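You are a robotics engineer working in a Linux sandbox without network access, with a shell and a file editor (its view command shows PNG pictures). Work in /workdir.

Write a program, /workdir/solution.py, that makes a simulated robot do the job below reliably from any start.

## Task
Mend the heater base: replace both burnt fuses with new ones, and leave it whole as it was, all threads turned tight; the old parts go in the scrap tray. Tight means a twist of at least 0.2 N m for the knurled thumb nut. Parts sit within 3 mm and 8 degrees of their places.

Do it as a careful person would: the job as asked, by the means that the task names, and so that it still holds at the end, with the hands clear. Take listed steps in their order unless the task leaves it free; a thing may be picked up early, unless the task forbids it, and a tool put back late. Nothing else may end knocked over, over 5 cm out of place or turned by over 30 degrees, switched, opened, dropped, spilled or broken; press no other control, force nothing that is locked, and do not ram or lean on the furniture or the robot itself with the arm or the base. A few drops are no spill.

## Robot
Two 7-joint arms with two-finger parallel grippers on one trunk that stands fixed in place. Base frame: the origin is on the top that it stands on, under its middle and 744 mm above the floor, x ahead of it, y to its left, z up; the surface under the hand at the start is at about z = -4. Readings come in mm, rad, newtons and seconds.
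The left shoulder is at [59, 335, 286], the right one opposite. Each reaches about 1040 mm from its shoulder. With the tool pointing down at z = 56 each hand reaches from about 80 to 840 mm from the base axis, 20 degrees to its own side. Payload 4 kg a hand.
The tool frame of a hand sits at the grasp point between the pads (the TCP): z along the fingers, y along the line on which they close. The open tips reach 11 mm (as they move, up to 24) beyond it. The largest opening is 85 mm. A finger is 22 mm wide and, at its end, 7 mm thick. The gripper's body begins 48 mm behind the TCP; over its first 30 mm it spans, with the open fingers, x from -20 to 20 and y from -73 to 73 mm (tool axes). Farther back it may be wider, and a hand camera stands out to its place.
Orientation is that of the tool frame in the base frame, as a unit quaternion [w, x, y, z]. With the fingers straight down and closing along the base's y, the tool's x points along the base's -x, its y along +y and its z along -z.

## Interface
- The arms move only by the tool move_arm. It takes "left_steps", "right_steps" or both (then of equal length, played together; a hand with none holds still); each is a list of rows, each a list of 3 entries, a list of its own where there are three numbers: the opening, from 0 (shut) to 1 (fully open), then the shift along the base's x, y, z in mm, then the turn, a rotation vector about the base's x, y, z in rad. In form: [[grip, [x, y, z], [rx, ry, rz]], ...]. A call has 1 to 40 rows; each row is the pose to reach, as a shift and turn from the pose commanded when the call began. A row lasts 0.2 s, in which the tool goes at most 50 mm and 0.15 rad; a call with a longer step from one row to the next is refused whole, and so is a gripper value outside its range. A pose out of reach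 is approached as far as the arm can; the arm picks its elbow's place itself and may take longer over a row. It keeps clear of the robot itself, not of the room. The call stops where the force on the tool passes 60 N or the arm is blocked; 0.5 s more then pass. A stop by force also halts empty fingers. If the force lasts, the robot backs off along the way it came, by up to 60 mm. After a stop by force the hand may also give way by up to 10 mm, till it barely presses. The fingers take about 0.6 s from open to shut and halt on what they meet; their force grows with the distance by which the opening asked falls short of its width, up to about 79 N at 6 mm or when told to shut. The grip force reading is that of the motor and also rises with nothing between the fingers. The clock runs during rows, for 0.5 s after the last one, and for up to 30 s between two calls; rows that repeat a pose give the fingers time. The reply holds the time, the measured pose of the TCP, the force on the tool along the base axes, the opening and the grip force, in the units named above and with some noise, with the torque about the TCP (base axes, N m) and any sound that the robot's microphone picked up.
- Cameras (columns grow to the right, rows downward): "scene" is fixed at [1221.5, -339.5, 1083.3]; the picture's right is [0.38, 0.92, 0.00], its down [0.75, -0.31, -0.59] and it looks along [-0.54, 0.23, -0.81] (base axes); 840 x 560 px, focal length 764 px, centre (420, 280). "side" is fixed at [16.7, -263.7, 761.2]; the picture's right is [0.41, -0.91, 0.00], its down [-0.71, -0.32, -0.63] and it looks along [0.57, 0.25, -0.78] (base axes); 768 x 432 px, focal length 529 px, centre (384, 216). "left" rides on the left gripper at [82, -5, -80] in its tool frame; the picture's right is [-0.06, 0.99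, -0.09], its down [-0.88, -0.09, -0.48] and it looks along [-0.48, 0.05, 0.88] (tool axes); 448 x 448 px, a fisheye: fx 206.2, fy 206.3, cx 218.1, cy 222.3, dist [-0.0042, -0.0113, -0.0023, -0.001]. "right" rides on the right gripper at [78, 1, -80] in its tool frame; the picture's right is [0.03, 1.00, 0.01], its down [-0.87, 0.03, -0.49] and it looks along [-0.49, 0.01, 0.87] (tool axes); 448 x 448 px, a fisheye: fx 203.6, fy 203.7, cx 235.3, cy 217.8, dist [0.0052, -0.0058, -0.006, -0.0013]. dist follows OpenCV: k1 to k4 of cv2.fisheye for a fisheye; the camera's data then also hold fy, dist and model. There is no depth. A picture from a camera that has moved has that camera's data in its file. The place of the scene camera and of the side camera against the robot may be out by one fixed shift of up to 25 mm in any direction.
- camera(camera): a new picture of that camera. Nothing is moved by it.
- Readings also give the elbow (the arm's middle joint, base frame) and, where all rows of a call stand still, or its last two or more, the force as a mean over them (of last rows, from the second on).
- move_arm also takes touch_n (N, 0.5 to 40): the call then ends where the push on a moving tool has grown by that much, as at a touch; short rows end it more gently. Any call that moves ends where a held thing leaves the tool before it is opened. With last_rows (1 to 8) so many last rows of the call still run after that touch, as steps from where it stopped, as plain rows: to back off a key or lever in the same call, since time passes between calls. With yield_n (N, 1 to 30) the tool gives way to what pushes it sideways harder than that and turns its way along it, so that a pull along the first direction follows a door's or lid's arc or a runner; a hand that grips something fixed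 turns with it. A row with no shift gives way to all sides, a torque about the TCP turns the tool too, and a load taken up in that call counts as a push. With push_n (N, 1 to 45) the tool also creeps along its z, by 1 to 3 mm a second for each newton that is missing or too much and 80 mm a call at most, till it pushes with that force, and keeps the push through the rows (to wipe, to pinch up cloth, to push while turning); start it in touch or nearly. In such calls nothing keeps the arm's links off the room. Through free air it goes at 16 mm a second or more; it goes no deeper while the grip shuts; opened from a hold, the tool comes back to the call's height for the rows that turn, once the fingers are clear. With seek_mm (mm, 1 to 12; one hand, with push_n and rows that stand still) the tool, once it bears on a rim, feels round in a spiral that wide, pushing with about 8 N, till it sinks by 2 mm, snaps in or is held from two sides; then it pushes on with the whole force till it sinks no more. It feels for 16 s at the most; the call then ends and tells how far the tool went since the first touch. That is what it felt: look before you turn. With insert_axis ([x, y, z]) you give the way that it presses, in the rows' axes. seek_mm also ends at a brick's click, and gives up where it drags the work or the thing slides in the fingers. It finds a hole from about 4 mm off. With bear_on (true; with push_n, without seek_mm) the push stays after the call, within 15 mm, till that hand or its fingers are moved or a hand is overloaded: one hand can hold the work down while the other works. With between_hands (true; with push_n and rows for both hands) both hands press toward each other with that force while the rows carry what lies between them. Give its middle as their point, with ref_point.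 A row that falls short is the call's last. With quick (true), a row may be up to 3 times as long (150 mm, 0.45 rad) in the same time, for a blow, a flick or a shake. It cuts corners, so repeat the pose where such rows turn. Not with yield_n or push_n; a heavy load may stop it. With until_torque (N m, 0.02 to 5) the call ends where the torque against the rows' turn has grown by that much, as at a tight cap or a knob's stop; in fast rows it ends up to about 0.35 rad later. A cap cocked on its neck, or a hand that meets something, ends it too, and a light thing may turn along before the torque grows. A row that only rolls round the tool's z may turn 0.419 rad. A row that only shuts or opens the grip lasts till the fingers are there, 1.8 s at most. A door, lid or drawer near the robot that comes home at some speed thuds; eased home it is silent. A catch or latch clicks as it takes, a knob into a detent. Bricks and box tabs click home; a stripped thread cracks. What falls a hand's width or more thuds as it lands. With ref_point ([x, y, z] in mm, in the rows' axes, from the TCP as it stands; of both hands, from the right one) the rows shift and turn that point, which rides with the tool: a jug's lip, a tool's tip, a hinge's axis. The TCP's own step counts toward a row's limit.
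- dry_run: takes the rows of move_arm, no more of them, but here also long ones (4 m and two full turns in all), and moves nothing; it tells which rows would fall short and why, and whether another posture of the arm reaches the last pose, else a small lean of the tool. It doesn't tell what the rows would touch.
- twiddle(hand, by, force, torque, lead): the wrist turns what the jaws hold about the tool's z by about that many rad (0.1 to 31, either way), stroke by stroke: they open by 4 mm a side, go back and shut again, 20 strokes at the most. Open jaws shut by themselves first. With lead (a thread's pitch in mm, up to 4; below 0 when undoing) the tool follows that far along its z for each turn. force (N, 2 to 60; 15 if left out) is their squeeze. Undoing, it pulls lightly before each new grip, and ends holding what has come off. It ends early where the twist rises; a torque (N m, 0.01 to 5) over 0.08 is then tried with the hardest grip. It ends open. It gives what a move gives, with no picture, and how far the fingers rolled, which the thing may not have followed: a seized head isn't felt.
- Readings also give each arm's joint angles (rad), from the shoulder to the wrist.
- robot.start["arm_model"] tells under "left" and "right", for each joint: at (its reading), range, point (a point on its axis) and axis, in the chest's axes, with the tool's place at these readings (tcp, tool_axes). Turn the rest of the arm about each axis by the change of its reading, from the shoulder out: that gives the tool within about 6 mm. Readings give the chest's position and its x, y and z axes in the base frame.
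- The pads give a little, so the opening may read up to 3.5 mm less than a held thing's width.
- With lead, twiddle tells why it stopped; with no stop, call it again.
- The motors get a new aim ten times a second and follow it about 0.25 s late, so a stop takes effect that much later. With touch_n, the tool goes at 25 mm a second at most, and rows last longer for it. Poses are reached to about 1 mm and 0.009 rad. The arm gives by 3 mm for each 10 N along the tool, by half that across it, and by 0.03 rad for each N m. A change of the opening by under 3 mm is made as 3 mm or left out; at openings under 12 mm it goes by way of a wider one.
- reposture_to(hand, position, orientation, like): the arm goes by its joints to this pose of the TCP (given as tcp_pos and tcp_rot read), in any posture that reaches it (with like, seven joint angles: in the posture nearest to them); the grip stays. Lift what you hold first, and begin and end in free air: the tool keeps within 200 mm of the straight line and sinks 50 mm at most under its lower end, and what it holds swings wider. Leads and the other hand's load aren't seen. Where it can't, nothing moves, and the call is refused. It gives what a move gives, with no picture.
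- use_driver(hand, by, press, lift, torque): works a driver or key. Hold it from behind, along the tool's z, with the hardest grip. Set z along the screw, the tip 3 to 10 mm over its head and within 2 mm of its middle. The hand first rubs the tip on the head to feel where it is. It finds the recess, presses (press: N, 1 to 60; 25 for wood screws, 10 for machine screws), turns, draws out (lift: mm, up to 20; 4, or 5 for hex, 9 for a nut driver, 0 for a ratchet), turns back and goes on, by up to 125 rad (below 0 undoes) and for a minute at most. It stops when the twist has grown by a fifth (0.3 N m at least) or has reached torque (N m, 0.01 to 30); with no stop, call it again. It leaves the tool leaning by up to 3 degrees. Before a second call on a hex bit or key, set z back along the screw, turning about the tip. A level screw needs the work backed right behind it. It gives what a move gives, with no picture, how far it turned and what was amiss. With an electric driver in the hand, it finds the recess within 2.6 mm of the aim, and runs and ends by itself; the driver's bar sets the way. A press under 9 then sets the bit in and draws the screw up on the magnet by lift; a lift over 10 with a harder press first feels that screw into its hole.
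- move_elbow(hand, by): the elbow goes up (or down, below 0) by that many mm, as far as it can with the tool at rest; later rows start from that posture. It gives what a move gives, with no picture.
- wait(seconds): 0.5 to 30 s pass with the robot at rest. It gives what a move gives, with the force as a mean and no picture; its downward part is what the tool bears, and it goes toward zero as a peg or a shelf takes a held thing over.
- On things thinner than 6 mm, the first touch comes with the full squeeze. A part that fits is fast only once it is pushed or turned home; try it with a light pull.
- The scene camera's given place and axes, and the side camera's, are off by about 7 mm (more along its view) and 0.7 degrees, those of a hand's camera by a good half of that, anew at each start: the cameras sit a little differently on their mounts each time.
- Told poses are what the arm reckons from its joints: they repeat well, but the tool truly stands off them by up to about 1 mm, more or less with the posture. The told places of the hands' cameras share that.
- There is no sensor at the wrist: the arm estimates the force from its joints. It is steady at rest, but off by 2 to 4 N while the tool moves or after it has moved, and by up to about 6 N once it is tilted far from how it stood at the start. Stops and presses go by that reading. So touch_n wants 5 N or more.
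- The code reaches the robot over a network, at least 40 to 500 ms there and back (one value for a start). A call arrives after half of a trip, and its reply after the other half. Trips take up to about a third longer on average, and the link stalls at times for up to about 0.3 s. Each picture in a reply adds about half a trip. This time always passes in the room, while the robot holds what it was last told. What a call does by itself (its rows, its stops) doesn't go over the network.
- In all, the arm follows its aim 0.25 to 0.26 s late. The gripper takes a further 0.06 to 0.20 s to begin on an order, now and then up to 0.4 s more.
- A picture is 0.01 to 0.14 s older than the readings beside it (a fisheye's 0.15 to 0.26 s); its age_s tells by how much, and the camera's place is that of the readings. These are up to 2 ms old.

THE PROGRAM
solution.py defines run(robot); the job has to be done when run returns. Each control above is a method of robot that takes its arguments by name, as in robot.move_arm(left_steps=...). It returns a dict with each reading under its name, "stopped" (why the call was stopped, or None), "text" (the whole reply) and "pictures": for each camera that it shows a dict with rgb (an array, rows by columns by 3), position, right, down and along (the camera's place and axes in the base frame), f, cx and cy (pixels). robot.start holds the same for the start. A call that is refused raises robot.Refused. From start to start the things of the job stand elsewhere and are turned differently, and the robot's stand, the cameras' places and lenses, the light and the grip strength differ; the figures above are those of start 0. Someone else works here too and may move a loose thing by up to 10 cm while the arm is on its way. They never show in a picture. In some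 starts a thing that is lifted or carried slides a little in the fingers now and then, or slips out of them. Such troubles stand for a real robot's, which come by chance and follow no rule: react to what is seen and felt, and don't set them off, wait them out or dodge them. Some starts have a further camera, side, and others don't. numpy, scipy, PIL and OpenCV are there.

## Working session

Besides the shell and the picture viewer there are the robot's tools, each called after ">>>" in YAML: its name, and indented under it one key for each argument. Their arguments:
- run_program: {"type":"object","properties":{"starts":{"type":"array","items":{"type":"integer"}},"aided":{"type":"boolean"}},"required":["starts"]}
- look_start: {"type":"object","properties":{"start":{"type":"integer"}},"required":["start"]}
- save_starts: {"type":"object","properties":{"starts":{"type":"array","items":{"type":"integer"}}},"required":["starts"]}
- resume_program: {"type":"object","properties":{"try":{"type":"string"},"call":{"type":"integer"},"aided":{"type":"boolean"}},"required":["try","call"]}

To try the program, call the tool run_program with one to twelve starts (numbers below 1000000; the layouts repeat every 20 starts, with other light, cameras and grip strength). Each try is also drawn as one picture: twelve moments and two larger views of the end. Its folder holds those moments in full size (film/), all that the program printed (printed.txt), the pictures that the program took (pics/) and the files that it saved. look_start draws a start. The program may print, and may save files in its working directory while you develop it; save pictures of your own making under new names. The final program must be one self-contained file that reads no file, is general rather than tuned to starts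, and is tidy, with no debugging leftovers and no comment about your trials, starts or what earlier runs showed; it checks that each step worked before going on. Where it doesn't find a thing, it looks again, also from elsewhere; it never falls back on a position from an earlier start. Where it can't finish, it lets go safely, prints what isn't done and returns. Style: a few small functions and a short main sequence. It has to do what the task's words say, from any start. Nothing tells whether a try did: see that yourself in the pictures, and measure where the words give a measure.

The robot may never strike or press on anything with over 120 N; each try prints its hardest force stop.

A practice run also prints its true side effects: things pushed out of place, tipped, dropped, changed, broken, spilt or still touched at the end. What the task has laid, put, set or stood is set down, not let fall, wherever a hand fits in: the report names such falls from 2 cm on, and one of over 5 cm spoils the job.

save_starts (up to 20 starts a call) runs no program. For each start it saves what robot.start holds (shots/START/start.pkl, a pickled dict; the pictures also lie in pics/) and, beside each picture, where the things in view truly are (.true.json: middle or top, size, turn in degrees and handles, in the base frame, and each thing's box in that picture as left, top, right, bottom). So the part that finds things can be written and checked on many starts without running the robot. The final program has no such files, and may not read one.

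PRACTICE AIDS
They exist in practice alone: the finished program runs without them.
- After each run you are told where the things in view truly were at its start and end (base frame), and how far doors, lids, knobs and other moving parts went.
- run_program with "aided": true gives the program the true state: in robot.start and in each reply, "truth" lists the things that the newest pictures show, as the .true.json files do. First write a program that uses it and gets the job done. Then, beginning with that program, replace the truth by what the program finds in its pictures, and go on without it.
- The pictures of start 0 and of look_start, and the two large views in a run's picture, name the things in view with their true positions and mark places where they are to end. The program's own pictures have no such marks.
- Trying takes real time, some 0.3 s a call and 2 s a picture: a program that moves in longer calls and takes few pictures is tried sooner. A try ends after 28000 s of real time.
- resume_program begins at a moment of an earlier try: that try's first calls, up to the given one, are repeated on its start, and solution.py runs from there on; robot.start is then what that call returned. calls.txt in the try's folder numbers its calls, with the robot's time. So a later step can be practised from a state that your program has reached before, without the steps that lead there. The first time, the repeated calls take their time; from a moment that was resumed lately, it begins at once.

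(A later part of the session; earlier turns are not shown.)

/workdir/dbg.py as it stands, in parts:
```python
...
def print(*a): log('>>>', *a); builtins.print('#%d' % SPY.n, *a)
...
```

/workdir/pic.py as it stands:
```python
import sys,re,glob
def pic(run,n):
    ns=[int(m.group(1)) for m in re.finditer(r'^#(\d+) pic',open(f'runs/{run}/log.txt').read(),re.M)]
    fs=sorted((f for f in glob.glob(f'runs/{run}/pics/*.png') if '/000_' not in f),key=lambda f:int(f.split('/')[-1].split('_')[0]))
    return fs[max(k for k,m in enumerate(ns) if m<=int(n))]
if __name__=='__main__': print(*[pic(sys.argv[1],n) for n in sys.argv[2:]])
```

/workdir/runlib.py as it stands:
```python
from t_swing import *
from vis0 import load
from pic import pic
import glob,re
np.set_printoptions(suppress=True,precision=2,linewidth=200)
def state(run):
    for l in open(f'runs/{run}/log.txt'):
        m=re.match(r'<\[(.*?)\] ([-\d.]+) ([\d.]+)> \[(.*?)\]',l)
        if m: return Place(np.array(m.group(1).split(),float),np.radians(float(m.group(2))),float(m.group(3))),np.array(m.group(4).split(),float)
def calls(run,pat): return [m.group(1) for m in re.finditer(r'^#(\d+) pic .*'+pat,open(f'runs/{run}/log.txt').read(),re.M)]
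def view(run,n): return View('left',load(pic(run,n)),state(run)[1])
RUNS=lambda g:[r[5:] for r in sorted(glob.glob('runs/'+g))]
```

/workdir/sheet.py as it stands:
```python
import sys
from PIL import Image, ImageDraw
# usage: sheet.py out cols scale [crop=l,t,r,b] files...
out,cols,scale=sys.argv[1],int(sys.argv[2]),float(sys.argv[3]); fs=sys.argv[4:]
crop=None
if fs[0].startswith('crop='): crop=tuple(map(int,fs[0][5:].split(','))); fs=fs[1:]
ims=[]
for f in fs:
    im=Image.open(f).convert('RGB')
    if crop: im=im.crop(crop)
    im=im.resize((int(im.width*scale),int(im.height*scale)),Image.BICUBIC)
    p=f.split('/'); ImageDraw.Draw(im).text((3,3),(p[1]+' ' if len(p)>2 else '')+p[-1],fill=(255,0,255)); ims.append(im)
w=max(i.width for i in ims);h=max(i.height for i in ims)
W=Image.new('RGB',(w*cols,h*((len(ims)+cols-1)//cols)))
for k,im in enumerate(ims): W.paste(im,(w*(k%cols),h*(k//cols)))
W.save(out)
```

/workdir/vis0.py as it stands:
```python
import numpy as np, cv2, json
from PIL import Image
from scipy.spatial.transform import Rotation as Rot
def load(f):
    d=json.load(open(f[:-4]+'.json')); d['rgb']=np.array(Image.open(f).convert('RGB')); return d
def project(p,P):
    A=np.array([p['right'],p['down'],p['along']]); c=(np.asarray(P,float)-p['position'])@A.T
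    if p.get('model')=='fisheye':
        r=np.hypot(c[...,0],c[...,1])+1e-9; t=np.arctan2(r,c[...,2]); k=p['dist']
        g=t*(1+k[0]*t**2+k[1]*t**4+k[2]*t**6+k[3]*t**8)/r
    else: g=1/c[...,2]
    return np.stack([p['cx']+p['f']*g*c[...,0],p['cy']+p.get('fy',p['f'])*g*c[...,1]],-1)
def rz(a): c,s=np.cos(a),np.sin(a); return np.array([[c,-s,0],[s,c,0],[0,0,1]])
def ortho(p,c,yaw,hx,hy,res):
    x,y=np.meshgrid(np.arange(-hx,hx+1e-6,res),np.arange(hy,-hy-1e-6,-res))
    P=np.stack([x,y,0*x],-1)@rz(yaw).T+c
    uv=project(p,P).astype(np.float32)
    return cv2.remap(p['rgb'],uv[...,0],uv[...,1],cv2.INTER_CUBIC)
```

>>> run_program:
  starts: [44,47,49,51,53,56,57,58]
  aided: true

```text
start 44: the program ran to its end; ended at 908 s after 380 calls; force stops 0; side effects: none; picture: runs/022_start44/film.png
truly, at the start (base frame, mm): clamp bar middle [290.0, 80.0, 38.0], turned -139.0 degrees; new fuse middle [526.0, 295.0, 2.0], turned 7.0 degrees; new fuse middle [494.0, 106.0, 2.0], turned -4.0 degrees; knurled thumb nut middle [290.0, 80.0, 51.0], turned 46.0 degrees; burnt fuse middle [275.0, 98.0, 33.0], turned -139.0 degrees; scrap tray top [146.0, -54.0, -2.0], turned -132.0 degrees; leaflet middle [517.0, -80.0, 135.0], turned -141.0 degrees; coffee maker heater base middle [315.0, 102.0, 32.0], turned -139.0 degrees; scrap tray middle [146.0, -54.0, 9.0], turned -132.0 degrees
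truly, at the end (base frame, mm): clamp bar middle [325.0, 121.0, 18.0], turned 129.0 degrees; new fuse middle [526.0, 295.0, 2.0], turned 7.0 degrees; new fuse middle [494.0, 106.0, 2.0], turned -4.0 degrees; knurled thumb nut middle [184.0, 205.0, 1.0], turned -115.0 degrees; burnt fuse middle [274.0, 97.0, 33.0], turned -139.0 degrees; burnt fuse middle [304.0, 62.0, 33.0], turned -139.0 degrees; scrap tray top [146.0, -54.0, -2.0], turned -132.0 degrees; coffee maker heater base middle [315.0, 102.0, 32.0], turned -139.0 degrees; scrap tray middle [146.0, -54.0, 9.0], turned -132.0 degrees; leaflet middle [517.0, -80.0, 135.0], turned -141.0 degrees
#158 clamp bar: it slipped out of the fingers
#174 clamp bar: the fingers missed it
#190 clamp bar: the fingers missed it
#206 clamp bar: the fingers missed it
#221 clamp bar: the fingers missed it
#236 clamp bar: the fingers missed it
#251 clamp bar: the fingers missed it
#268 clamp bar: the fingers missed it
#285 clamp bar: the fingers missed it
#301 clamp bar: the fingers missed it
#316 clamp bar: the fingers missed it
#332 clamp bar: the fingers missed it
#348 clamp bar: the fingers missed it
#365 clamp bar: the fingers missed it
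#380 clamp bar: the fingers missed it
#380 stopped, as the clamp bar could not be moved; not done: set_aside clamp bar, scrap burnt fuse, scrap burnt fuse, insert new fuse, insert new fuse, insert clamp bar, screw_on thumb nut

start 47: the program ran to its end; ended at 1393 s after 702 calls; force stops 0; side effects: none; picture: runs/022_start47/film.png
truly, at the start (base frame, mm): clamp bar middle [417.0, 41.0, 42.0], turned -167.0 degrees; new fuse middle [604.0, 158.0, 4.0], turned 100.0 degrees; new fuse middle [452.0, -70.0, 4.0], turned -173.0 degrees; knurled thumb nut middle [417.0, 41.0, 58.0], turned 122.0 degrees; burnt fuse middle [412.0, 65.0, 36.0], turned -167.0 degrees; scrap tray top [173.0, -61.0, -1.0], turned -163.0 degrees; leaflet middle [460.0, -217.0, 134.0], turned -164.0 degrees; coffee maker heater base middle [452.0, 49.0, 36.0], turned -167.0 degrees; scrap tray middle [173.0, -61.0, 10.0], turned -163.0 degrees
truly, at the end (base frame, mm): clamp bar middle [448.0, 203.0, 1.0], turned 114.0 degrees; new fuse middle [604.0, 158.0, 4.0], turned 100.0 degrees; new fuse middle [452.0, -70.0, 4.0], turned -173.0 degrees; knurled thumb nut middle [352.0, 181.0, 3.0], turned 101.0 degrees; burnt fuse middle [369.0, -14.0, 23.0], turned -149.0 degrees; burnt fuse middle [423.0, 17.0, 36.0], turned -167.0 degrees; scrap tray top [173.0, -61.0, -1.0], turned -163.0 degrees; coffee maker heater base middle [452.0, 49.0, 36.0], turned -167.0 degrees; leaflet middle [460.0, -217.0, 134.0], turned -164.0 degrees; scrap tray middle [173.0, -61.0, 10.0], turned -163.0 degrees
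#139 thumb nut: it slipped out of the fingers
#179 thumb nut: the arm finds no clear way
#237 clamp bar: it slipped out of the fingers
#287 clamp bar: the fingers missed it
#327 clamp bar: the fingers missed it
#374 clamp bar: the fingers missed it
#492 burnt fuse: it slipped out of the fingers
#507 burnt fuse: the fingers missed it
#522 burnt fuse: the fingers missed it
#537 burnt fuse: the fingers missed it
#552 burnt fuse: the fingers missed it
#567 burnt fuse: the fingers missed it
#582 burnt fuse: the fingers missed it
#597 burnt fuse: the fingers missed it
#612 burnt fuse: the fingers missed it
#627 burnt fuse: the fingers missed it
#642 burnt fuse: the fingers missed it
#657 burnt fuse: the fingers missed it
#672 burnt fuse: the fingers missed it
#687 burnt fuse: the fingers missed it
#702 burnt fuse: the fingers missed it
#702 stopped, as the burnt fuse could not be moved; not done: scrap burnt fuse, scrap burnt fuse, insert new fuse, insert new fuse, insert clamp bar, screw_on thumb nut

start 49: the program ran to its end; ended at 1456 s after 751 calls; force stops 0; side effects: none; picture: runs/022_start49/film.png
truly, at the start (base frame, mm): clamp bar middle [349.0, -6.0, 35.0], turned -93.0 degrees; new fuse middle [589.0, 225.0, -1.0], turned -90.0 degrees; new fuse middle [435.0, 168.0, -1.0], turned -117.0 degrees; knurled thumb nut middle [349.0, -6.0, 48.0], turned -93.0 degrees; burnt fuse middle [326.0, -5.0, 30.0], turned -93.0 degrees; scrap tray top [237.0, -252.0, -6.0], turned -129.0 degrees; leaflet middle [645.0, -24.0, 115.0], turned -87.0 degrees; coffee maker heater base middle [351.0, 28.0, 29.0], turned -93.0 degrees; scrap tray middle [237.0, -252.0, 4.0], turned -129.0 degrees
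truly, at the end (base frame, mm): clamp bar middle [349.0, -7.0, 35.0], turned -93.0 degrees; new fuse middle [326.0, -5.0, 29.0], turned -93.0 degrees; new fuse middle [372.0, -8.0, 30.0], turned -94.0 degrees; knurled thumb nut middle [349.0, -6.0, 48.0], turned 27.0 degrees; burnt fuse middle [262.0, -274.0, 3.0], turned 153.0 degrees; burnt fuse middle [228.0, -243.0, 3.0], turned -150.0 degrees; scrap tray top [237.0, -252.0, -6.0], turned -129.0 degrees; coffee maker heater base middle [351.0, 27.0, 29.0], turned -94.0 degrees; leaflet middle [645.0, -24.0, 115.0], turned -87.0 degrees; scrap tray middle [237.0, -252.0, 4.0], turned -129.0 degrees
#161 clamp bar: it slipped out of the fingers
#207 burnt fuse: it slipped out of the fingers
#267 burnt fuse: it slipped out of the fingers
#279 burnt fuse: it is not seen where it lay
#350 new fuse: it slipped out of the fingers
#542 new fuse: it slipped out of the fingers
#618 thumb nut: it slipped out of the fingers

start 51: the program ran to its end; ended at 1670 s after 879 calls; force stops 0; side effects: none; picture: runs/022_start51/film.png
truly, at the start (base frame, mm): clamp bar middle [232.0, 56.0, 49.0], turned -122.0 degrees; new fuse middle [393.0, 223.0, 9.0], turned -70.0 degrees; new fuse middle [387.0, 61.0, 9.0], turned -74.0 degrees; knurled thumb nut middle [232.0, 56.0, 65.0], turned -164.0 degrees; burnt fuse middle [210.0, 70.0, 43.0], turned -122.0 degrees; scrap tray top [95.0, -122.0, 4.0], turned -157.0 degrees; leaflet middle [495.0, -42.0, 140.0], turned -123.0 degrees; coffee maker heater base middle [251.0, 88.0, 42.0], turned -122.0 degrees; scrap tray middle [95.0, -122.0, 15.0], turned -157.0 degrees
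truly, at the end (base frame, mm): clamp bar middle [230.0, 56.0, 49.0], turned -122.0 degrees; new fuse middle [210.0, 70.0, 42.0], turned -122.0 degrees; new fuse middle [252.0, 43.0, 43.0], turned 58.0 degrees; knurled thumb nut middle [231.0, 56.0, 63.0], turned -153.0 degrees; burnt fuse middle [107.0, -143.0, 13.0], turned 150.0 degrees; burnt fuse middle [86.0, -102.0, 13.0], turned 90.0 degrees; scrap tray top [95.0, -122.0, 4.0], turned -157.0 degrees; coffee maker heater base middle [251.0, 87.0, 42.0], turned -122.0 degrees; leaflet middle [495.0, -42.0, 140.0], turned -123.0 degrees; scrap tray middle [95.0, -122.0, 15.0], turned -157.0 degrees
#140 thumb nut: it slipped out of the fingers
#205 burnt fuse: it slipped out of the fingers
#294 new fuse: it slipped out of the fingers
#575 new fuse: it slipped out of the fingers
#638 clamp bar: it slipped out of the fingers

start 53: the program ran to its end; ended at 1969 s after 835 calls; force stops 0; side effects: none; picture: runs/022_start53/film.png
truly, at the start (base frame, mm): clamp bar middle [266.0, 39.0, 42.0], turned -142.0 degrees; new fuse middle [486.0, 102.0, 6.0], turned 34.0 degrees; new fuse middle [570.0, 144.0, 6.0], turned 148.0 degrees; knurled thumb nut middle [266.0, 39.0, 56.0], turned 24.0 degrees; burnt fuse middle [252.0, 57.0, 37.0], turned -142.0 degrees; burnt fuse middle [280.0, 21.0, 37.0], turned -142.0 degrees; scrap tray top [100.0, -110.0, 1.0], turned -140.0 degrees; leaflet middle [506.0, -82.0, 122.0], turned -146.0 degrees; coffee maker heater base middle [292.0, 60.0, 36.0], turned -142.0 degrees; scrap tray middle [100.0, -110.0, 13.0], turned -140.0 degrees
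truly, at the end (base frame, mm): clamp bar middle [266.0, 39.0, 42.0], turned -142.0 degrees; new fuse middle [252.0, 57.0, 36.0], turned 37.0 degrees; new fuse middle [280.0, 20.0, 37.0], turned -143.0 degrees; knurled thumb nut middle [266.0, 39.0, 55.0], turned -25.0 degrees; burnt fuse middle [90.0, -100.0, 10.0], turned -120.0 degrees; burnt fuse middle [120.0, -138.0, 10.0], turned -158.0 degrees; scrap tray top [100.0, -110.0, 1.0], turned -140.0 degrees; coffee maker heater base middle [292.0, 60.0, 36.0], turned -143.0 degrees; leaflet middle [506.0, -82.0, 122.0], turned -146.0 degrees; scrap tray middle [100.0, -110.0, 13.0], turned -140.0 degrees
#141 thumb nut: it slipped out of the fingers
#171 thumb nut: the fingers missed it
#229 clamp bar: it slipped out of the fingers
#366 burnt fuse: it slipped out of the fingers
#435 burnt fuse: it slipped out of the fingers
#449 burnt fuse: it is not seen where it lay
#469 new fuse: it slipped out of the fingers
#567 new fuse: it slipped out of the fingers
#621 new fuse: it does not sit right
#636 new fuse: the fingers missed it

start 56: the program ran to its end; ended at 852 s after 350 calls; force stops 0; side effects: none; picture: runs/022_start56/film.png
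truly, at the start (base frame, mm): clamp bar middle [432.0, 38.0, 41.0], turned -173.0 degrees; new fuse middle [790.0, 50.0, 4.0], turned -1.0 degrees; new fuse middle [723.0, 23.0, 4.0], turned 153.0 degrees; knurled thumb nut middle [432.0, 38.0, 54.0], turned -173.0 degrees; burnt fuse middle [429.0, 62.0, 35.0], turned -173.0 degrees; scrap tray top [198.0, -81.0, -1.0], turned 171.0 degrees; leaflet middle [512.0, -220.0, 136.0], turned -171.0 degrees; coffee maker heater base middle [466.0, 43.0, 34.0], turned -173.0 degrees; scrap tray middle [198.0, -81.0, 10.0], turned 171.0 degrees
truly, at the end (base frame, mm): clamp bar middle [433.0, 39.0, 41.0], turned -174.0 degrees; new fuse middle [790.0, 50.0, 4.0], turned -1.0 degrees; new fuse middle [723.0, 23.0, 4.0], turned 153.0 degrees; knurled thumb nut middle [420.0, 105.0, 23.0], turned 7.0 degrees; scrap tray top [198.0, -81.0, -1.0], turned 171.0 degrees; coffee maker heater base middle [466.0, 43.0, 34.0], turned -173.0 degrees; leaflet middle [512.0, -220.0, 136.0], turned -171.0 degrees; scrap tray middle [198.0, -81.0, 10.0], turned 171.0 degrees
#139 thumb nut: it slipped out of the fingers
#154 thumb nut: the fingers missed it
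#169 thumb nut: the fingers missed it
#184 thumb nut: the fingers missed it
#199 thumb nut: the fingers missed it
#214 thumb nut: the fingers missed it
#229 thumb nut: the fingers missed it
#244 thumb nut: the fingers missed it
#259 thumb nut: the fingers missed it
#274 thumb nut: the fingers missed it
#289 thumb nut: the fingers missed it
#304 thumb nut: the fingers missed it
#319 thumb nut: the fingers missed it
#335 thumb nut: the fingers missed it
#350 thumb nut: the fingers missed it
#350 stopped, as the thumb nut could not be moved; not done: set_aside thumb nut, set_aside clamp bar, scrap burnt fuse, scrap burnt fuse, insert new fuse, insert new fuse, insert clamp bar, screw_on thumb nut

start 57: the program ran to its end; ended at 2010 s after 1136 calls; force stops 0; side effects: none; picture: runs/022_start57/film.png
truly, at the start (base frame, mm): clamp bar middle [263.0, 127.0, 40.0], turned -91.0 degrees; new fuse middle [287.0, 349.0, 3.0], turned -13.0 degrees; new fuse middle [139.0, 173.0, 3.0], turned -82.0 degrees; knurled thumb nut middle [263.0, 127.0, 54.0], turned 154.0 degrees; burnt fuse middle [239.0, 127.0, 34.0], turned -91.0 degrees; burnt fuse middle [286.0, 127.0, 34.0], turned -91.0 degrees; scrap tray top [161.0, -109.0, -2.0], turned -87.0 degrees; leaflet middle [475.0, -9.0, 132.0], turned -91.0 degrees; coffee maker heater base middle [263.0, 161.0, 33.0], turned -91.0 degrees; scrap tray middle [161.0, -109.0, 9.0], turned -87.0 degrees
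truly, at the end (base frame, mm): clamp bar middle [303.0, -132.0, 0.0], turned -41.0 degrees; new fuse middle [240.0, 127.0, 40.0], turned -90.0 degrees; new fuse middle [472.0, -323.0, 3.0], turned 60.0 degrees; knurled thumb nut middle [279.0, -13.0, 1.0], turned 25.0 degrees; burnt fuse middle [189.0, -105.0, 7.0], turned -60.0 degrees; burnt fuse middle [141.0, -97.0, 10.0], turned 180.0 degrees; scrap tray top [161.0, -109.0, -2.0], turned -87.0 degrees; leaflet middle [475.0, -9.0, 132.0], turned -91.0 degrees; scrap tray middle [161.0, -109.0, 9.0], turned -87.0 degrees
#138 thumb nut: it slipped out of the fingers
#405 clamp bar: it slipped out of the fingers
#417 clamp bar: the arm fell short of a pose
#419 clamp bar: the arm fell short of a pose
#461 clamp bar: the fingers missed it
#589 burnt fuse: it slipped out of the fingers
#651 burnt fuse: it slipped out of the fingers
#722 new fuse: it slipped out of the fingers
#792 new fuse: it slipped out of the fingers
#861 new fuse: the arm finds no clear way
#882 new fuse: it did not go into its seat
#906 new fuse: the arm finds no clear way
#925 new fuse: the arm finds no clear way
#944 new fuse: the arm finds no clear way
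#963 new fuse: the arm finds no clear way
#982 new fuse: the arm finds no clear way
#1009 new fuse: it did not go into its seat
#1033 new fuse: the arm finds no clear way
#1052 new fuse: the arm finds no clear way
#1071 new fuse: the arm finds no clear way
#1090 new fuse: the arm finds no clear way
#1109 new fuse: the arm finds no clear way
#1128 new fuse: the arm finds no clear way
#1128 stopped, as the new fuse could not be moved; not done: insert new fuse, insert clamp bar, screw_on thumb nut

start 58: the program ran to its end; ended at 1199 s after 544 calls; force stops 0; side effects: none; picture: runs/022_start58/film.png
truly, at the start (base frame, mm): clamp bar middle [350.0, -70.0, 45.0], turned -102.0 degrees; new fuse middle [253.0, 200.0, 6.0], turned -42.0 degrees; new fuse middle [367.0, 171.0, 6.0], turned 163.0 degrees; knurled thumb nut middle [350.0, -70.0, 58.0], turned -102.0 degrees; burnt fuse middle [326.0, -65.0, 38.0], turned -102.0 degrees; scrap tray top [332.0, -236.0, 0.0], turned -91.0 degrees; scrap tray middle [332.0, -236.0, 11.0], turned -91.0 degrees; leaflet middle [615.0, -97.0, 134.0], turned -107.0 degrees; coffee maker heater base middle [357.0, -35.0, 38.0], turned -102.0 degrees
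truly, at the end (base frame, mm): clamp bar middle [184.0, -108.0, 2.0], turned -133.0 degrees; new fuse middle [253.0, 200.0, 6.0], turned -42.0 degrees; new fuse middle [374.0, 58.0, 22.0], turned 5.0 degrees; knurled thumb nut middle [209.0, -12.0, 4.0], turned 83.0 degrees; burnt fuse middle [363.0, -238.0, 9.0], turned -120.0 degrees; burnt fuse middle [339.0, -186.0, 35.0], turned -100.0 degrees; scrap tray top [332.0, -236.0, 0.0], turned -91.0 degrees; coffee maker heater base middle [358.0, -35.0, 38.0], turned -102.0 degrees; leaflet middle [615.0, -97.0, 134.0], turned -107.0 degrees; scrap tray middle [332.0, -236.0, 11.0], turned -91.0 degrees
#141 thumb nut: it slipped out of the fingers
#190 clamp bar: it slipped out of the fingers
#239 burnt fuse: it slipped out of the fingers
#305 burnt fuse: it slipped out of the fingers
#319 burnt fuse: it is not seen where it lay
#335 new fuse: it slipped out of the fingers
#350 new fuse: the fingers missed it
#365 new fuse: the fingers missed it
#380 new fuse: the fingers missed it
#395 new fuse: the fingers missed it
#410 new fuse: the fingers missed it
#425 new fuse: the fingers missed it
#440 new fuse: the fingers missed it
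#455 new fuse: the fingers missed it
#470 new fuse: the fingers missed it
#484 new fuse: the fingers missed it
#499 new fuse: the fingers missed it
#514 new fuse: the fingers missed it
#529 new fuse: the fingers missed it
#544 new fuse: the fingers missed it
#544 stopped, as the new fuse could not be moved; not done: insert new fuse, insert new fuse, insert clamp bar, screw_on thumb nut
```

```bash
cd /workdir; for s in 44 47 56 58; do echo == $s; grep -E "^fetch|^rummage [a-z]|TOUCH|grip<grasp" runs/022_start$s/log.txt | tail -28 | sed 's/call<follow<//; s/stopped in row.*TOUCH/TOUCH/; s/F \[.*\] Mz//; s/q3,7 \[[^]]*\]//' | cut -c1-140; done
```

```text
== 44
#280 r shift<<genexpr> t675 [318.0, 107.6, 45.4]  -0.04 w 57.6 0.2  TOUCH
#282 r grip<grasp t677 [317.9, 107.8, 48.9]  -0.22 w 22.3 0.1  
rummage clamp bar <[323.15 121.23  13.46] -52.7 0.944> [-56.16  -9.37  20.61] ERR [-0.85 -0.77] 0 tilt 180
fetch right [310.25 111.37  40.84] cost 33.5 yaw -363 pitch 0.00 width 25 [-38.98 -10.3   25.26]
#293 r grip<grasp t709 [310.0, 111.9, 95.7]  -0.25 w 36.4 0.0  
#296 r shift<<genexpr> t714 [310.8, 111.2, 48.7]  -0.13 w 36.4 0.0  TOUCH
#298 r grip<grasp t717 [309.8, 111.5, 49.9]  -0.14 w 3.2 0.1  
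rummage clamp bar <[323.86 121.25  14.1 ] -53.4 0.944> [-56.74  -8.9   21.29] ERR [-0.14 -0.75] -0 tilt 180
fetch right [324.61 121.34  44.8 ] cost 33.4 yaw -304 pitch 0.00 width 62 [-57.4   -8.46  29.45]
#309 r grip<grasp t748 [325.2, 120.8, 99.8]  0.06 w 74.9 0.1  
#313 r grip<grasp t754 [323.9, 121.6, 47.7]  -0.15 w 40.0 1.6  
rummage clamp bar <[324.27 121.37  14.68] -53.3 0.944> [-57.16  -8.72  21.91] ERR [-0.73 -0.63] -0 tilt 180
fetch right [339.14 116.08  33.66] cost 28.4 yaw -64 pitch 0.00 width 64 [-65.5    5.77  17.65]
#325 r grip<grasp t784 [338.9, 116.2, 88.9]  0.03 w 76.9 0.0  
#329 r grip<grasp t790 [341.5, 119.6, 39.9]  -0.06 w 42.8 2.7  
rummage clamp bar <[324.56 120.95  14.16] -50.7 0.944> [-57.1   -8.18  21.36] ERR [-0.44 -0.05] 0 tilt 180
fetch right [325.3  121.07  44.81] cost 36.4 yaw -301 pitch 0.00 width 62 [-57.78  -7.77  29.46]
#341 r grip<grasp t821 [325.1, 121.0, 100.0]  0.02 w 74.3 0.1  
#345 r grip<grasp t828 [326.2, 120.6, 46.6]  -0.08 w 40.3 0.8  
rummage clamp bar <[323.44 120.29  13.54] -50.5 0.944> [-55.75  -8.42  20.71] ERR [-1.56 -0.71] 1 tilt 180
fetch right [314.37 107.45  39.91] cost 34.2 yaw -346 pitch 0.00 width 35 [-39.6   -4.31  24.28]
#357 r grip<grasp t861 [314.5, 107.5, 95.1]  0.0 w 46.4 0.1  
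#360 r shift<<genexpr> t866 [314.2, 107.9, 47.5]  0.06 w 46.4 0.0  TOUCH
#362 r grip<grasp t868 [314.3, 107.6, 49.9]  -0.01 w 12.4 0.1  
rummage clamp bar <[323.45 120.1   13.88] -50.4 0.944> [-55.62  -8.26  21.06] ERR [-1.55 -0.9 ] 1 tilt 180
fetch right [323.53 121.    46.31] cost 37.0 yaw -226 pitch 0.00 width 55 [-56.31  -8.93  31.05]
#373 r grip<grasp t897 [323.6, 121.4, 101.5]  0.1 w 66.8 0.0  
#377 r grip<grasp t903 [324.1, 123.8, 50.5]  -0.28 w 32.8 1.2  
== 47
rummage burnt fuse <[369.93 -12.76  20.99] -67.2 0.997> [58.44 41.73 25.98] ERR [0.93 1.24] 82 tilt 90
fetch left [374.66  -5.96  60.64] cost 34.8 yaw -140 pitch 0.00 width 18 [52.25 36.18 42.69]
#605 l grip<grasp t1185 [374.5, -6.0, 115.7]  -0.14 w 30.0 0.1  
#609 l grip<grasp t1191 [374.3, -6.0, 60.8]  -0.06 w 0.0 43.8  
rummage burnt fuse <[370.24 -13.28  21.28] -73.0 0.997> [58.24 42.3  26.27] ERR [1.24 0.72] 76 tilt 90
fetch left [369.59 -13.98  60.58] cost 32.6 yaw -56 pitch 0.00 width 21 [59.05 42.84 42.62]
#620 l grip<grasp t1219 [369.8, -14.1, 115.7]  -0.08 w 34.0 0.0  
#624 l grip<grasp t1226 [370.0, -14.1, 61.2]  -0.08 w 0.0 43.7  
rummage burnt fuse <[368.82 -13.61  17.9 ] -69.9 0.997> [59.71 42.3  22.88] ERR [-0.18  0.39] 79 tilt 90
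fetch left [367.13  -6.45  60.59] cost 41.6 yaw -278 pitch 0.00 width 21 [59.71 34.92 42.64]
#635 l grip<grasp t1254 [366.8, -6.6, 116.2]  -0.01 w 32.7 0.0  
#639 l grip<grasp t1260 [367.2, -6.4, 60.5]  0.05 w 0.0 44.3  
rummage burnt fuse <[370.27 -13.34  19.41] -71.9 0.997> [58.23 42.38 24.4 ] ERR [0.27 0.66] 77 tilt 90
fetch left [378.69 -12.61  60.63] cost 39.7 yaw -190 pitch 0.00 width 19 [49.84 43.6  42.67]
#650 l grip<grasp t1284 [378.0, -12.4, 115.2]  0.0 w 30.8 0.0  
#654 l grip<grasp t1290 [378.5, -12.2, 60.3]  -0.1 w 0.0 44.3  
rummage burnt fuse <[370.79 -13.11  20.27] -68.0 0.997> [57.68 42.26 25.26] ERR [0.79 0.89] 81 tilt 90
fetch left [375.67  -6.25  60.61] cost 39.4 yaw -321 pitch 0.00 width 20 [51.33 36.69 42.66]
#665 l grip<grasp t1313 [375.4, -6.7, 115.7]  -0.02 w 32.1 0.1  
#669 l grip<grasp t1319 [375.4, -5.6, 60.6]  -0.14 w 0.0 44.0  
rummage burnt fuse <[370.29 -13.08  20.67] -68.4 0.997> [58.15 42.13 25.66] ERR [0.29 0.92] 81 tilt 90
fetch left [369.38 -14.24  60.6 ] cost 38.3 yaw -52 pitch 0.00 width 21 [59.31 43.04 42.64]
#680 l grip<grasp t1347 [369.9, -13.9, 115.5]  -0.19 w 32.7 0.2  
#684 l grip<grasp t1354 [369.5, -13.9, 60.9]  -0.07 w 0.0 44.4  
rummage burnt fuse <[369.16 -14.32  16.69] -69.2 0.997> [59.54 43.07 21.67] ERR [ 0.16 -0.32] 80 tilt 90
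fetch left [377.21 -11.47  60.64] cost 50.0 yaw -353 pitch 0.00 width 18 [51.03 42.15 42.69]
#695 l grip<grasp t1383 [377.0, -12.0, 115.4]  0.01 w 30.0 0.2  
#699 l grip<grasp t1389 [377.3, -11.1, 60.5]  -0.04 w 0.0 44.0  
== 56
fetch left [415.39 100.4   58.68] cost 34.4 yaw -113 pitch 0.00 width 26 [  7.65 -66.1   42.54]
#252 l grip<grasp t623 [415.7, 100.0, 113.7]  0.05 w 37.1 0.0  
#256 l grip<grasp t630 [415.9, 100.2, 59.4]  0.06 w 2.9 0.0  
rummage thumb nut <[417.81 105.78  19.18] -93.0 0.966> [  4.38 -71.26  25.45] ERR [-2.19  0.78] 80 tilt 90
fetch left [424.02 103.94  58.68] cost 36.3 yaw -26 pitch 0.00 width 26 [ -1.71 -68.47  42.54]
#267 l grip<grasp t660 [424.0, 104.0, 113.3]  0.19 w 37.4 0.1  
#271 l grip<grasp t667 [424.4, 104.5, 59.4]  0.02 w 4.0 0.4  
rummage thumb nut <[418.01 106.08  19.98] -87.5 0.966> [  4.14 -71.54  26.28] ERR [-1.99  1.08] 86 tilt 90
fetch left [421.91 101.39  58.68] cost 37.5 yaw -66 pitch 0.00 width 26 [  0.82 -66.16  42.54]
#282 l grip<grasp t699 [422.1, 101.4, 113.2]  -0.01 w 38.2 0.0  
#286 l grip<grasp t706 [422.3, 101.2, 59.4]  -0.04 w 4.0 0.1  
rummage thumb nut <[417.95 106.16  19.78] -87.5 0.966> [  4.19 -71.62  26.07] ERR [-2.05  1.16] 85 tilt 90
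fetch left [415.86 100.55  58.68] cost 39.5 yaw -291 pitch 0.00 width 26 [  7.15 -66.18  42.54]
#297 l grip<grasp t734 [416.0, 100.6, 113.9]  -0.02 w 38.2 0.0  
#301 l grip<grasp t741 [416.6, 100.5, 59.3]  0.03 w 4.0 0.1  
rummage thumb nut <[417.95 106.27  19.47] -84.1 0.966> [  4.17 -71.74  25.76] ERR [-2.05  1.27] 89 tilt 90
fetch left [423.1  110.2   58.68] cost 41.2 yaw -152 pitch 0.00 width 26 [ -1.68 -75.02  42.54]
#312 l grip<grasp t766 [422.8, 110.4, 113.4]  0.14 w 38.2 0.1  
#316 l grip<grasp t773 [423.4, 110.3, 59.6]  0.16 w 4.0 0.0  
rummage thumb nut <[417.89 105.95  19.2 ] -86.9 0.966> [  4.28 -71.42  25.48] ERR [-2.11  0.95] 86 tilt 90
fetch left [422.09 104.57  58.68] cost 40.7 yaw -20 pitch 0.00 width 26 [  0.18 -69.4   42.54]
#327 l grip<grasp t801 [422.1, 104.4, 113.2]  -0.06 w 38.2 0.0  
#330 l shift<<genexpr> t807 [422.3, 104.2, 62.5]  0.1 w 38.2 0.1  TOUCH
#332 l grip<grasp t809 [422.2, 104.3, 63.7]  0.07 w 4.0 0.1  
rummage thumb nut <[417.91 105.81  19.76] -92.9 0.966> [  4.27 -71.28  26.06] ERR [-2.09  0.81] 80 tilt 90
fetch left [421.34 100.97  58.68] cost 41.5 yaw -71 pitch 0.00 width 26 [  1.47 -65.81  42.54]
#343 l grip<grasp t841 [421.6, 101.1, 113.8]  0.05 w 38.2 0.1  
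#347 l grip<grasp t848 [421.0, 100.9, 59.4]  0.02 w 4.0 0.0  
== 58
#452 l grip<grasp t974 [372.7, 55.2, 59.7]  -0.13 w 0.0 28.9  
rummage new fuse <[374.02  58.27  13.44] -174.7 1.021> [-127.95   -2.57   16.59] ERR [0.02 0.27] 0 tilt 180
fetch left [373.63  55.98  62.46] cost 49.6 yaw -88 pitch 0.00 width 31 [-125.68   -2.48   42.08]
#463 l grip<grasp t1006 [373.6, 55.6, 117.6]  -0.01 w 42.9 0.0  
#467 l grip<grasp t1013 [373.9, 56.0, 62.2]  -0.03 w 9.9 0.0  
rummage new fuse <[374.05  58.06  13.45] -172.6 1.021> [-127.76   -2.49   16.61] ERR [0.05 0.06] 2 tilt 180
fetch left [367.61  50.03  54.36] cost 46.8 yaw -206 pitch 0.00 width 30 [-118.77   -7.07   34.15]
#478 l grip<grasp t1042 [367.8, 50.1, 109.3]  -0.03 w 41.9 0.0  
#482 l grip<grasp t1048 [365.8, 50.8, 59.6]  -0.06 w 9.6 3.3  
rummage new fuse <[374.16  58.38  11.91] -170.7 1.021> [-128.09   -2.45   15.09] ERR [0.16 0.38] 4 tilt 180
fetch left [372.58  54.65  38.41] cost 51.1 yaw -354 pitch 0.00 width 23 [-124.2    -3.23   18.52]
#492 l grip<grasp t1073 [372.3, 54.7, 93.2]  -0.03 w 34.7 0.0  
#494 l shift<<genexpr> t1077 [373.1, 54.5, 58.5]  -0.06 w 34.7 0.1  TOUCH
#496 l grip<grasp t1079 [373.0, 54.4, 60.0]  -0.05 w 0.0 28.5  
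rummage new fuse <[374.4   57.89  13.15] -174.2 1.021> [-127.66   -2.13   16.31] ERR [ 0.4  -0.11] 1 tilt 180
fetch left [374.22  57.48  62.53] cost 53.6 yaw -102 pitch 0.00 width 30 [-127.24   -2.22   42.15]
#507 l grip<grasp t1110 [373.9, 57.5, 117.4]  0.08 w 41.9 0.0  
#511 l grip<grasp t1116 [374.6, 57.7, 62.5]  -0.03 w 8.0 0.1  
rummage new fuse <[373.79  58.35  12.  ] -172.4 1.021> [-127.98   -2.8    15.18] ERR [-0.21  0.35] 3 tilt 180
fetch left [376.62  50.68  38.32] cost 48.4 yaw -146 pitch 0.00 width 25 [-121.2     1.44   18.43]
#522 l grip<grasp t1149 [376.2, 50.4, 93.8]  0.15 w 36.8 0.1  
#524 l shift<<genexpr> t1152 [377.0, 50.9, 62.1]  0.08 w 36.8 0.0  TOUCH
#526 l grip<grasp t1155 [377.1, 50.9, 62.8]  0.06 w 4.0 0.0  
rummage new fuse <[373.78  58.24  11.87] -171.9 1.021> [-127.87   -2.8    15.06] ERR [-0.22  0.24] 3 tilt 180
fetch left [376.8   50.5   38.31] cost 52.4 yaw -145 pitch 0.00 width 25 [-121.06    1.65   18.43]
#537 l grip<grasp t1189 [376.7, 50.5, 93.1]  -0.08 w 36.8 0.1  
#539 l shift<<genexpr> t1192 [377.1, 50.6, 62.2]  0.03 w 36.8 0.1  TOUCH
#541 l grip<grasp t1195 [377.0, 50.7, 63.2]  -0.02 w 3.5 0.1  
```

```bash
cd /workdir && python sheet.py tmp/a.png 4 1.6 crop=90,50,360,320 $(python - <<'EOF'
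from runlib import *
for k in (-2,-1):
  for s in (44,47,56,58):
    r='022_start%d'%s; print(pic(r,calls(r,'rummage')[k]))
EOF
)
```

```text
(no output)
```

View /workdir/tmp/a.png

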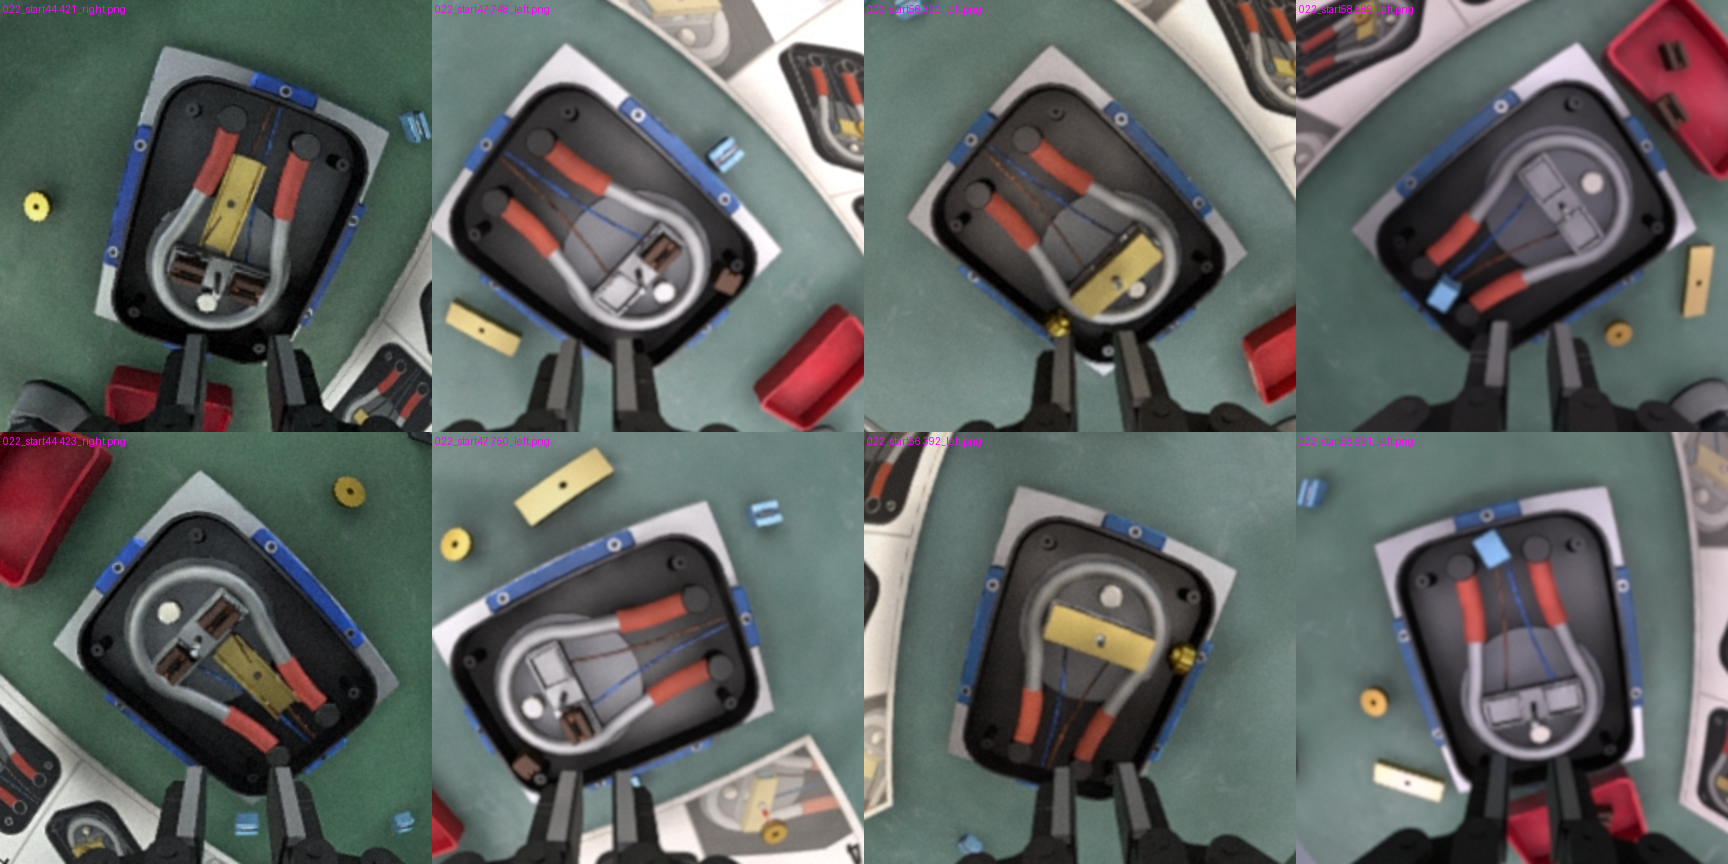

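```bash
cd /workdir && for s in 44 47 56 58; do echo == $s; tac runs/022_start$s/log.txt | sed '/slipped out/q' | tac | grep -E "^fetch|^rummage [a-z]|TOUCH|grip<grasp" | head -17 | sed 's/call<follow<//; s/stopped in row.*TOUCH/TOUCH/; s/Mz.* w / w /; s/q3,7 \[[^]]*\]//' | cut -c1-140; done
```

```text
== 44
rummage clamp bar <[321.59 119.2   14.17] -56.5 0.944> [-53.5   -8.82  21.37] ERR [-1.41 -0.8 ] 1 tilt 180
fetch right [308.29 109.92  41.32] cost 15.9 yaw -367 pitch 0.00 width 25 [-36.4  -10.49  25.76]
#166 r grip<grasp t404 [308.4, 110.4, 96.3] F [0.7, -0.6, 0.2]  w 36.7 0.1  
#169 r shift<<genexpr> t409 [308.5, 110.6, 48.8] F [0.4, -0.2, 0.2]  w 36.7 0.1  TOUCH
#171 r grip<grasp t412 [308.1, 110.2, 49.8] F [-0.1, -0.1, -0.7]  w 2.0 0.0  
rummage clamp bar <[321.65 119.1   14.23] -55.6 0.944> [-53.48  -8.69  21.43] ERR [-1.35 -0.9 ] 1 tilt 180
fetch right [311.11 106.93  40.71] cost 18.9 yaw -351 pitch 0.00 width 34 [-36.62  -6.14  25.12]
#182 r grip<grasp t444 [311.1, 107.0, 95.8] F [0.6, -1.0, 0.2]  w 46.1 0.1  
#185 r shift<<genexpr> t450 [311.1, 107.0, 47.6] F [1.1, 0.2, 1.4]  w 46.1 0.1  TOUCH
#187 r grip<grasp t452 [311.0, 107.3, 49.7] F [0.0, 0.6, 0.9]  w 12.1 0.2  
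rummage clamp bar <[322.29 119.4   14.43] -56.2 0.944> [-54.2   -8.5   21.65] ERR [-0.71 -0.6 ] 1 tilt 180
fetch right [308.89 110.16  41.38] cost 22.7 yaw -367 pitch 0.00 width 25 [-37.04 -10.27  25.83]
#198 r grip<grasp t487 [309.2, 110.6, 96.0] F [-0.2, 0.3, 0.9]  w 37.3 0.0  
#201 r shift<<genexpr> t492 [308.9, 110.4, 48.8] F [0.5, 0.2, 2.3]  w 37.3 0.1  TOUCH
#203 r grip<grasp t494 [309.2, 110.0, 50.0] F [0.6, 0.5, 1.3]  w 2.0 0.0  
rummage clamp bar <[321.89 119.44  14.69] -56.5 0.944> [-53.9   -8.8   21.92] ERR [-1.11 -0.56] 1 tilt 180
fetch right [321.85 119.93  47.54] cost 26.3 yaw -217 pitch 0.00 width 47 [-54.22  -9.22  32.36]
== 47
rummage burnt fuse <[364.47 -13.67  10.59] 156.6 0.997> [63.97 41.36 15.54] ERR [-2.53 -0.67] -52 tilt 100
fetch left [371.25  -8.73  60.62] cost 55.7 yaw -337 pitch 0.00 width 19 [56.21 38.1  42.67]
#500 l grip<grasp t960 [371.1, -8.6, 115.5] F [-0.5, -0.8, -1.1]  w 31.3 0.0  
#504 l grip<grasp t966 [371.8, -9.1, 61.2] F [0.8, -0.9, -0.7]  w 0.0 41.4  
rummage burnt fuse <[368.63 -13.25  18.17] -68.4 0.997> [59.81 41.9  23.15] ERR [-0.37  0.75] 81 tilt 90
fetch left [376.   -10.52  60.64] cost 32.5 yaw -172 pitch 0.00 width 18 [51.99 40.93 42.69]
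#515 l grip<grasp t990 [375.7, -10.6, 115.6] F [-0.8, 0.5, -0.8]  w 30.0 0.0  
#519 l grip<grasp t996 [376.0, -10.3, 60.7] F [-0.7, -0.7, 0.1]  w 0.0 44.0  
rummage burnt fuse <[368.85 -13.13  19.73] -66.2 0.997> [59.57 41.84 24.71] ERR [-0.15  0.87] 83 tilt 90
fetch left [373.29  -6.12  60.61] cost 31.3 yaw -320 pitch 0.00 width 20 [53.62 36.02 42.66]
#530 l grip<grasp t1019 [373.2, -6.3, 115.4] F [-0.3, -0.6, -0.4]  w 32.1 0.0  
#534 l grip<grasp t1025 [373.1, -6.0, 60.7] F [-1.0, -1.2, -1.4]  w 0.0 44.0  
rummage burnt fuse <[368.68 -13.4   18.08] -61.1 0.997> [59.8  42.06 23.05] ERR [-0.32  0.6 ] 88 tilt 90
fetch left [366.23  -7.14  60.62] cost 35.2 yaw -89 pitch 0.00 width 20 [60.75 35.39 42.66]
#545 l grip<grasp t1051 [366.5, -6.9, 115.6] F [0.2, -0.7, -1.2]  w 32.1 0.0  
#549 l grip<grasp t1057 [366.0, -7.2, 60.4] F [-0.7, -0.3, -0.7]  w 0.0 44.0  
rummage burnt fuse <[368.36 -12.53  18.64] -64.9 0.997> [59.91 41.14 23.62] ERR [-0.64  1.47] 84 tilt 90
== 56
rummage thumb nut <[415.81 105.7   19.47] -89.7 0.966> [  6.44 -71.47  25.76] ERR [-2.19  0.7 ] 83 tilt 90
fetch left [419.71 101.05  58.68] cost 28.3 yaw -68 pitch 0.00 width 26 [  3.13 -66.13  42.54]
#147 l grip<grasp t374 [420.1, 101.7, 113.5] F [-0.1, 1.0, 1.5]  w 38.2 0.0  
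#151 l grip<grasp t380 [419.8, 100.8, 59.5] F [-0.7, 1.0, 1.4]  w 4.0 0.1  
rummage thumb nut <[415.68 105.5   18.57] -92.1 0.966> [  6.61 -71.29  24.82] ERR [-2.32  0.5 ] 81 tilt 90
fetch left [415.22 100.06  58.68] cost 32.7 yaw -280 pitch 0.00 width 26 [  7.87 -65.77  42.54]
#162 l grip<grasp t408 [415.7, 100.0, 113.7] F [0.3, -0.1, 1.4]  w 38.2 0.1  
#166 l grip<grasp t415 [415.2, 99.3, 59.1] F [-1.2, 0.9, 3.1]  w 4.0 0.0  
rummage thumb nut <[417.26 106.1   19.44] -91.9 0.966> [  4.9  -71.67  25.72] ERR [-1.74  1.1 ] 81 tilt 90
fetch left [423.8  108.85  58.68] cost 30.6 yaw -160 pitch 0.00 width 26 [ -2.2  -73.53  42.54]
#177 l grip<grasp t440 [423.7, 108.7, 113.3] F [1.0, -0.4, 0.2]  w 38.2 0.0  
#181 l grip<grasp t447 [423.9, 108.4, 60.2] F [-1.3, 1.3, 1.1]  w 4.0 0.1  
rummage thumb nut <[417.19 105.93  19.41] -93.0 0.966> [  5.   -71.5   25.69] ERR [-1.81  0.93] 80 tilt 90
fetch left [421.6  104.86  58.68] cost 31.2 yaw -41 pitch 0.00 width 26 [  0.63 -69.76  42.54]
#192 l grip<grasp t477 [421.7, 105.1, 113.9] F [0.4, 0.4, 0.8]  w 38.2 0.0  
#196 l grip<grasp t484 [421.9, 104.9, 59.5] F [1.0, 0.7, 3.4]  w 4.0 0.0  
rummage thumb nut <[416.96 106.22  18.59] -84.0 0.966> [  5.19 -71.83  24.84] ERR [-2.04  1.22] 89 tilt 90
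== 58
rummage new fuse <[374.26  58.2   13.43] -172.4 1.021> [-127.93   -2.32   16.58] ERR [0.26 0.2 ] 3 tilt 180
fetch left [375.46  45.58  39.83] cost 24.4 yaw -161 pitch 0.00 width 24 [-116.08    1.35   19.91]
#343 l grip<grasp t730 [375.7, 45.6, 95.2] F [-1.0, -1.1, 1.5]  w 36.8 0.2  
#345 l shift<<genexpr> t734 [375.4, 46.1, 58.3] F [-1.9, -1.4, 0.1]  w 36.8 0.1  TOUCH
#347 l grip<grasp t736 [375.5, 45.3, 59.7] F [-0.7, -1.2, 0.0]  w 1.3 0.1  
rummage new fuse <[374.05  58.51  12.02] -172.7 1.021> [-128.19   -2.59   15.2 ] ERR [0.05 0.51] 2 tilt 180
fetch left [372.36  55.16  38.4 ] cost 28.8 yaw -356 pitch 0.00 width 23 [-124.64   -3.53   18.51]
#358 l grip<grasp t764 [372.9, 55.1, 93.1] F [-1.1, -2.9, 0.4]  w 35.2 0.0  
#360 l shift<<genexpr> t767 [372.1, 54.9, 58.5] F [-1.4, -1.4, 1.9]  w 35.2 0.0  TOUCH
#362 l grip<grasp t770 [372.0, 55.1, 59.7] F [-1.1, -0.6, -0.3]  w 0.0 25.9  
rummage new fuse <[373.88  58.43  12.06] -171.9 1.021> [-128.08   -2.74   15.24] ERR [-0.12  0.43] 3 tilt 180
fetch left [372.26  54.77  38.41] cost 32.8 yaw -175 pitch 0.00 width 23 [-124.24   -3.56   18.52]
#373 l grip<grasp t797 [372.2, 54.9, 92.8] F [-1.1, -1.5, -0.2]  w 34.7 0.0  
#375 l shift<<genexpr> t800 [372.9, 54.4, 58.5] F [-2.2, -1.5, -0.1]  w 34.7 0.1  TOUCH
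#377 l grip<grasp t803 [372.4, 54.8, 59.8] F [-2.0, -1.9, -0.1]  w 0.0 28.4  
rummage new fuse <[374.04  58.16  15.59] -172.9 1.021> [-127.85   -2.53   18.7 ] ERR [0.04 0.16] 2 tilt 180
fetch left [374.78  49.95  41.81] cost 29.7 yaw -341 pitch 0.00 width 22 [-120.12   -0.18   21.85]
```

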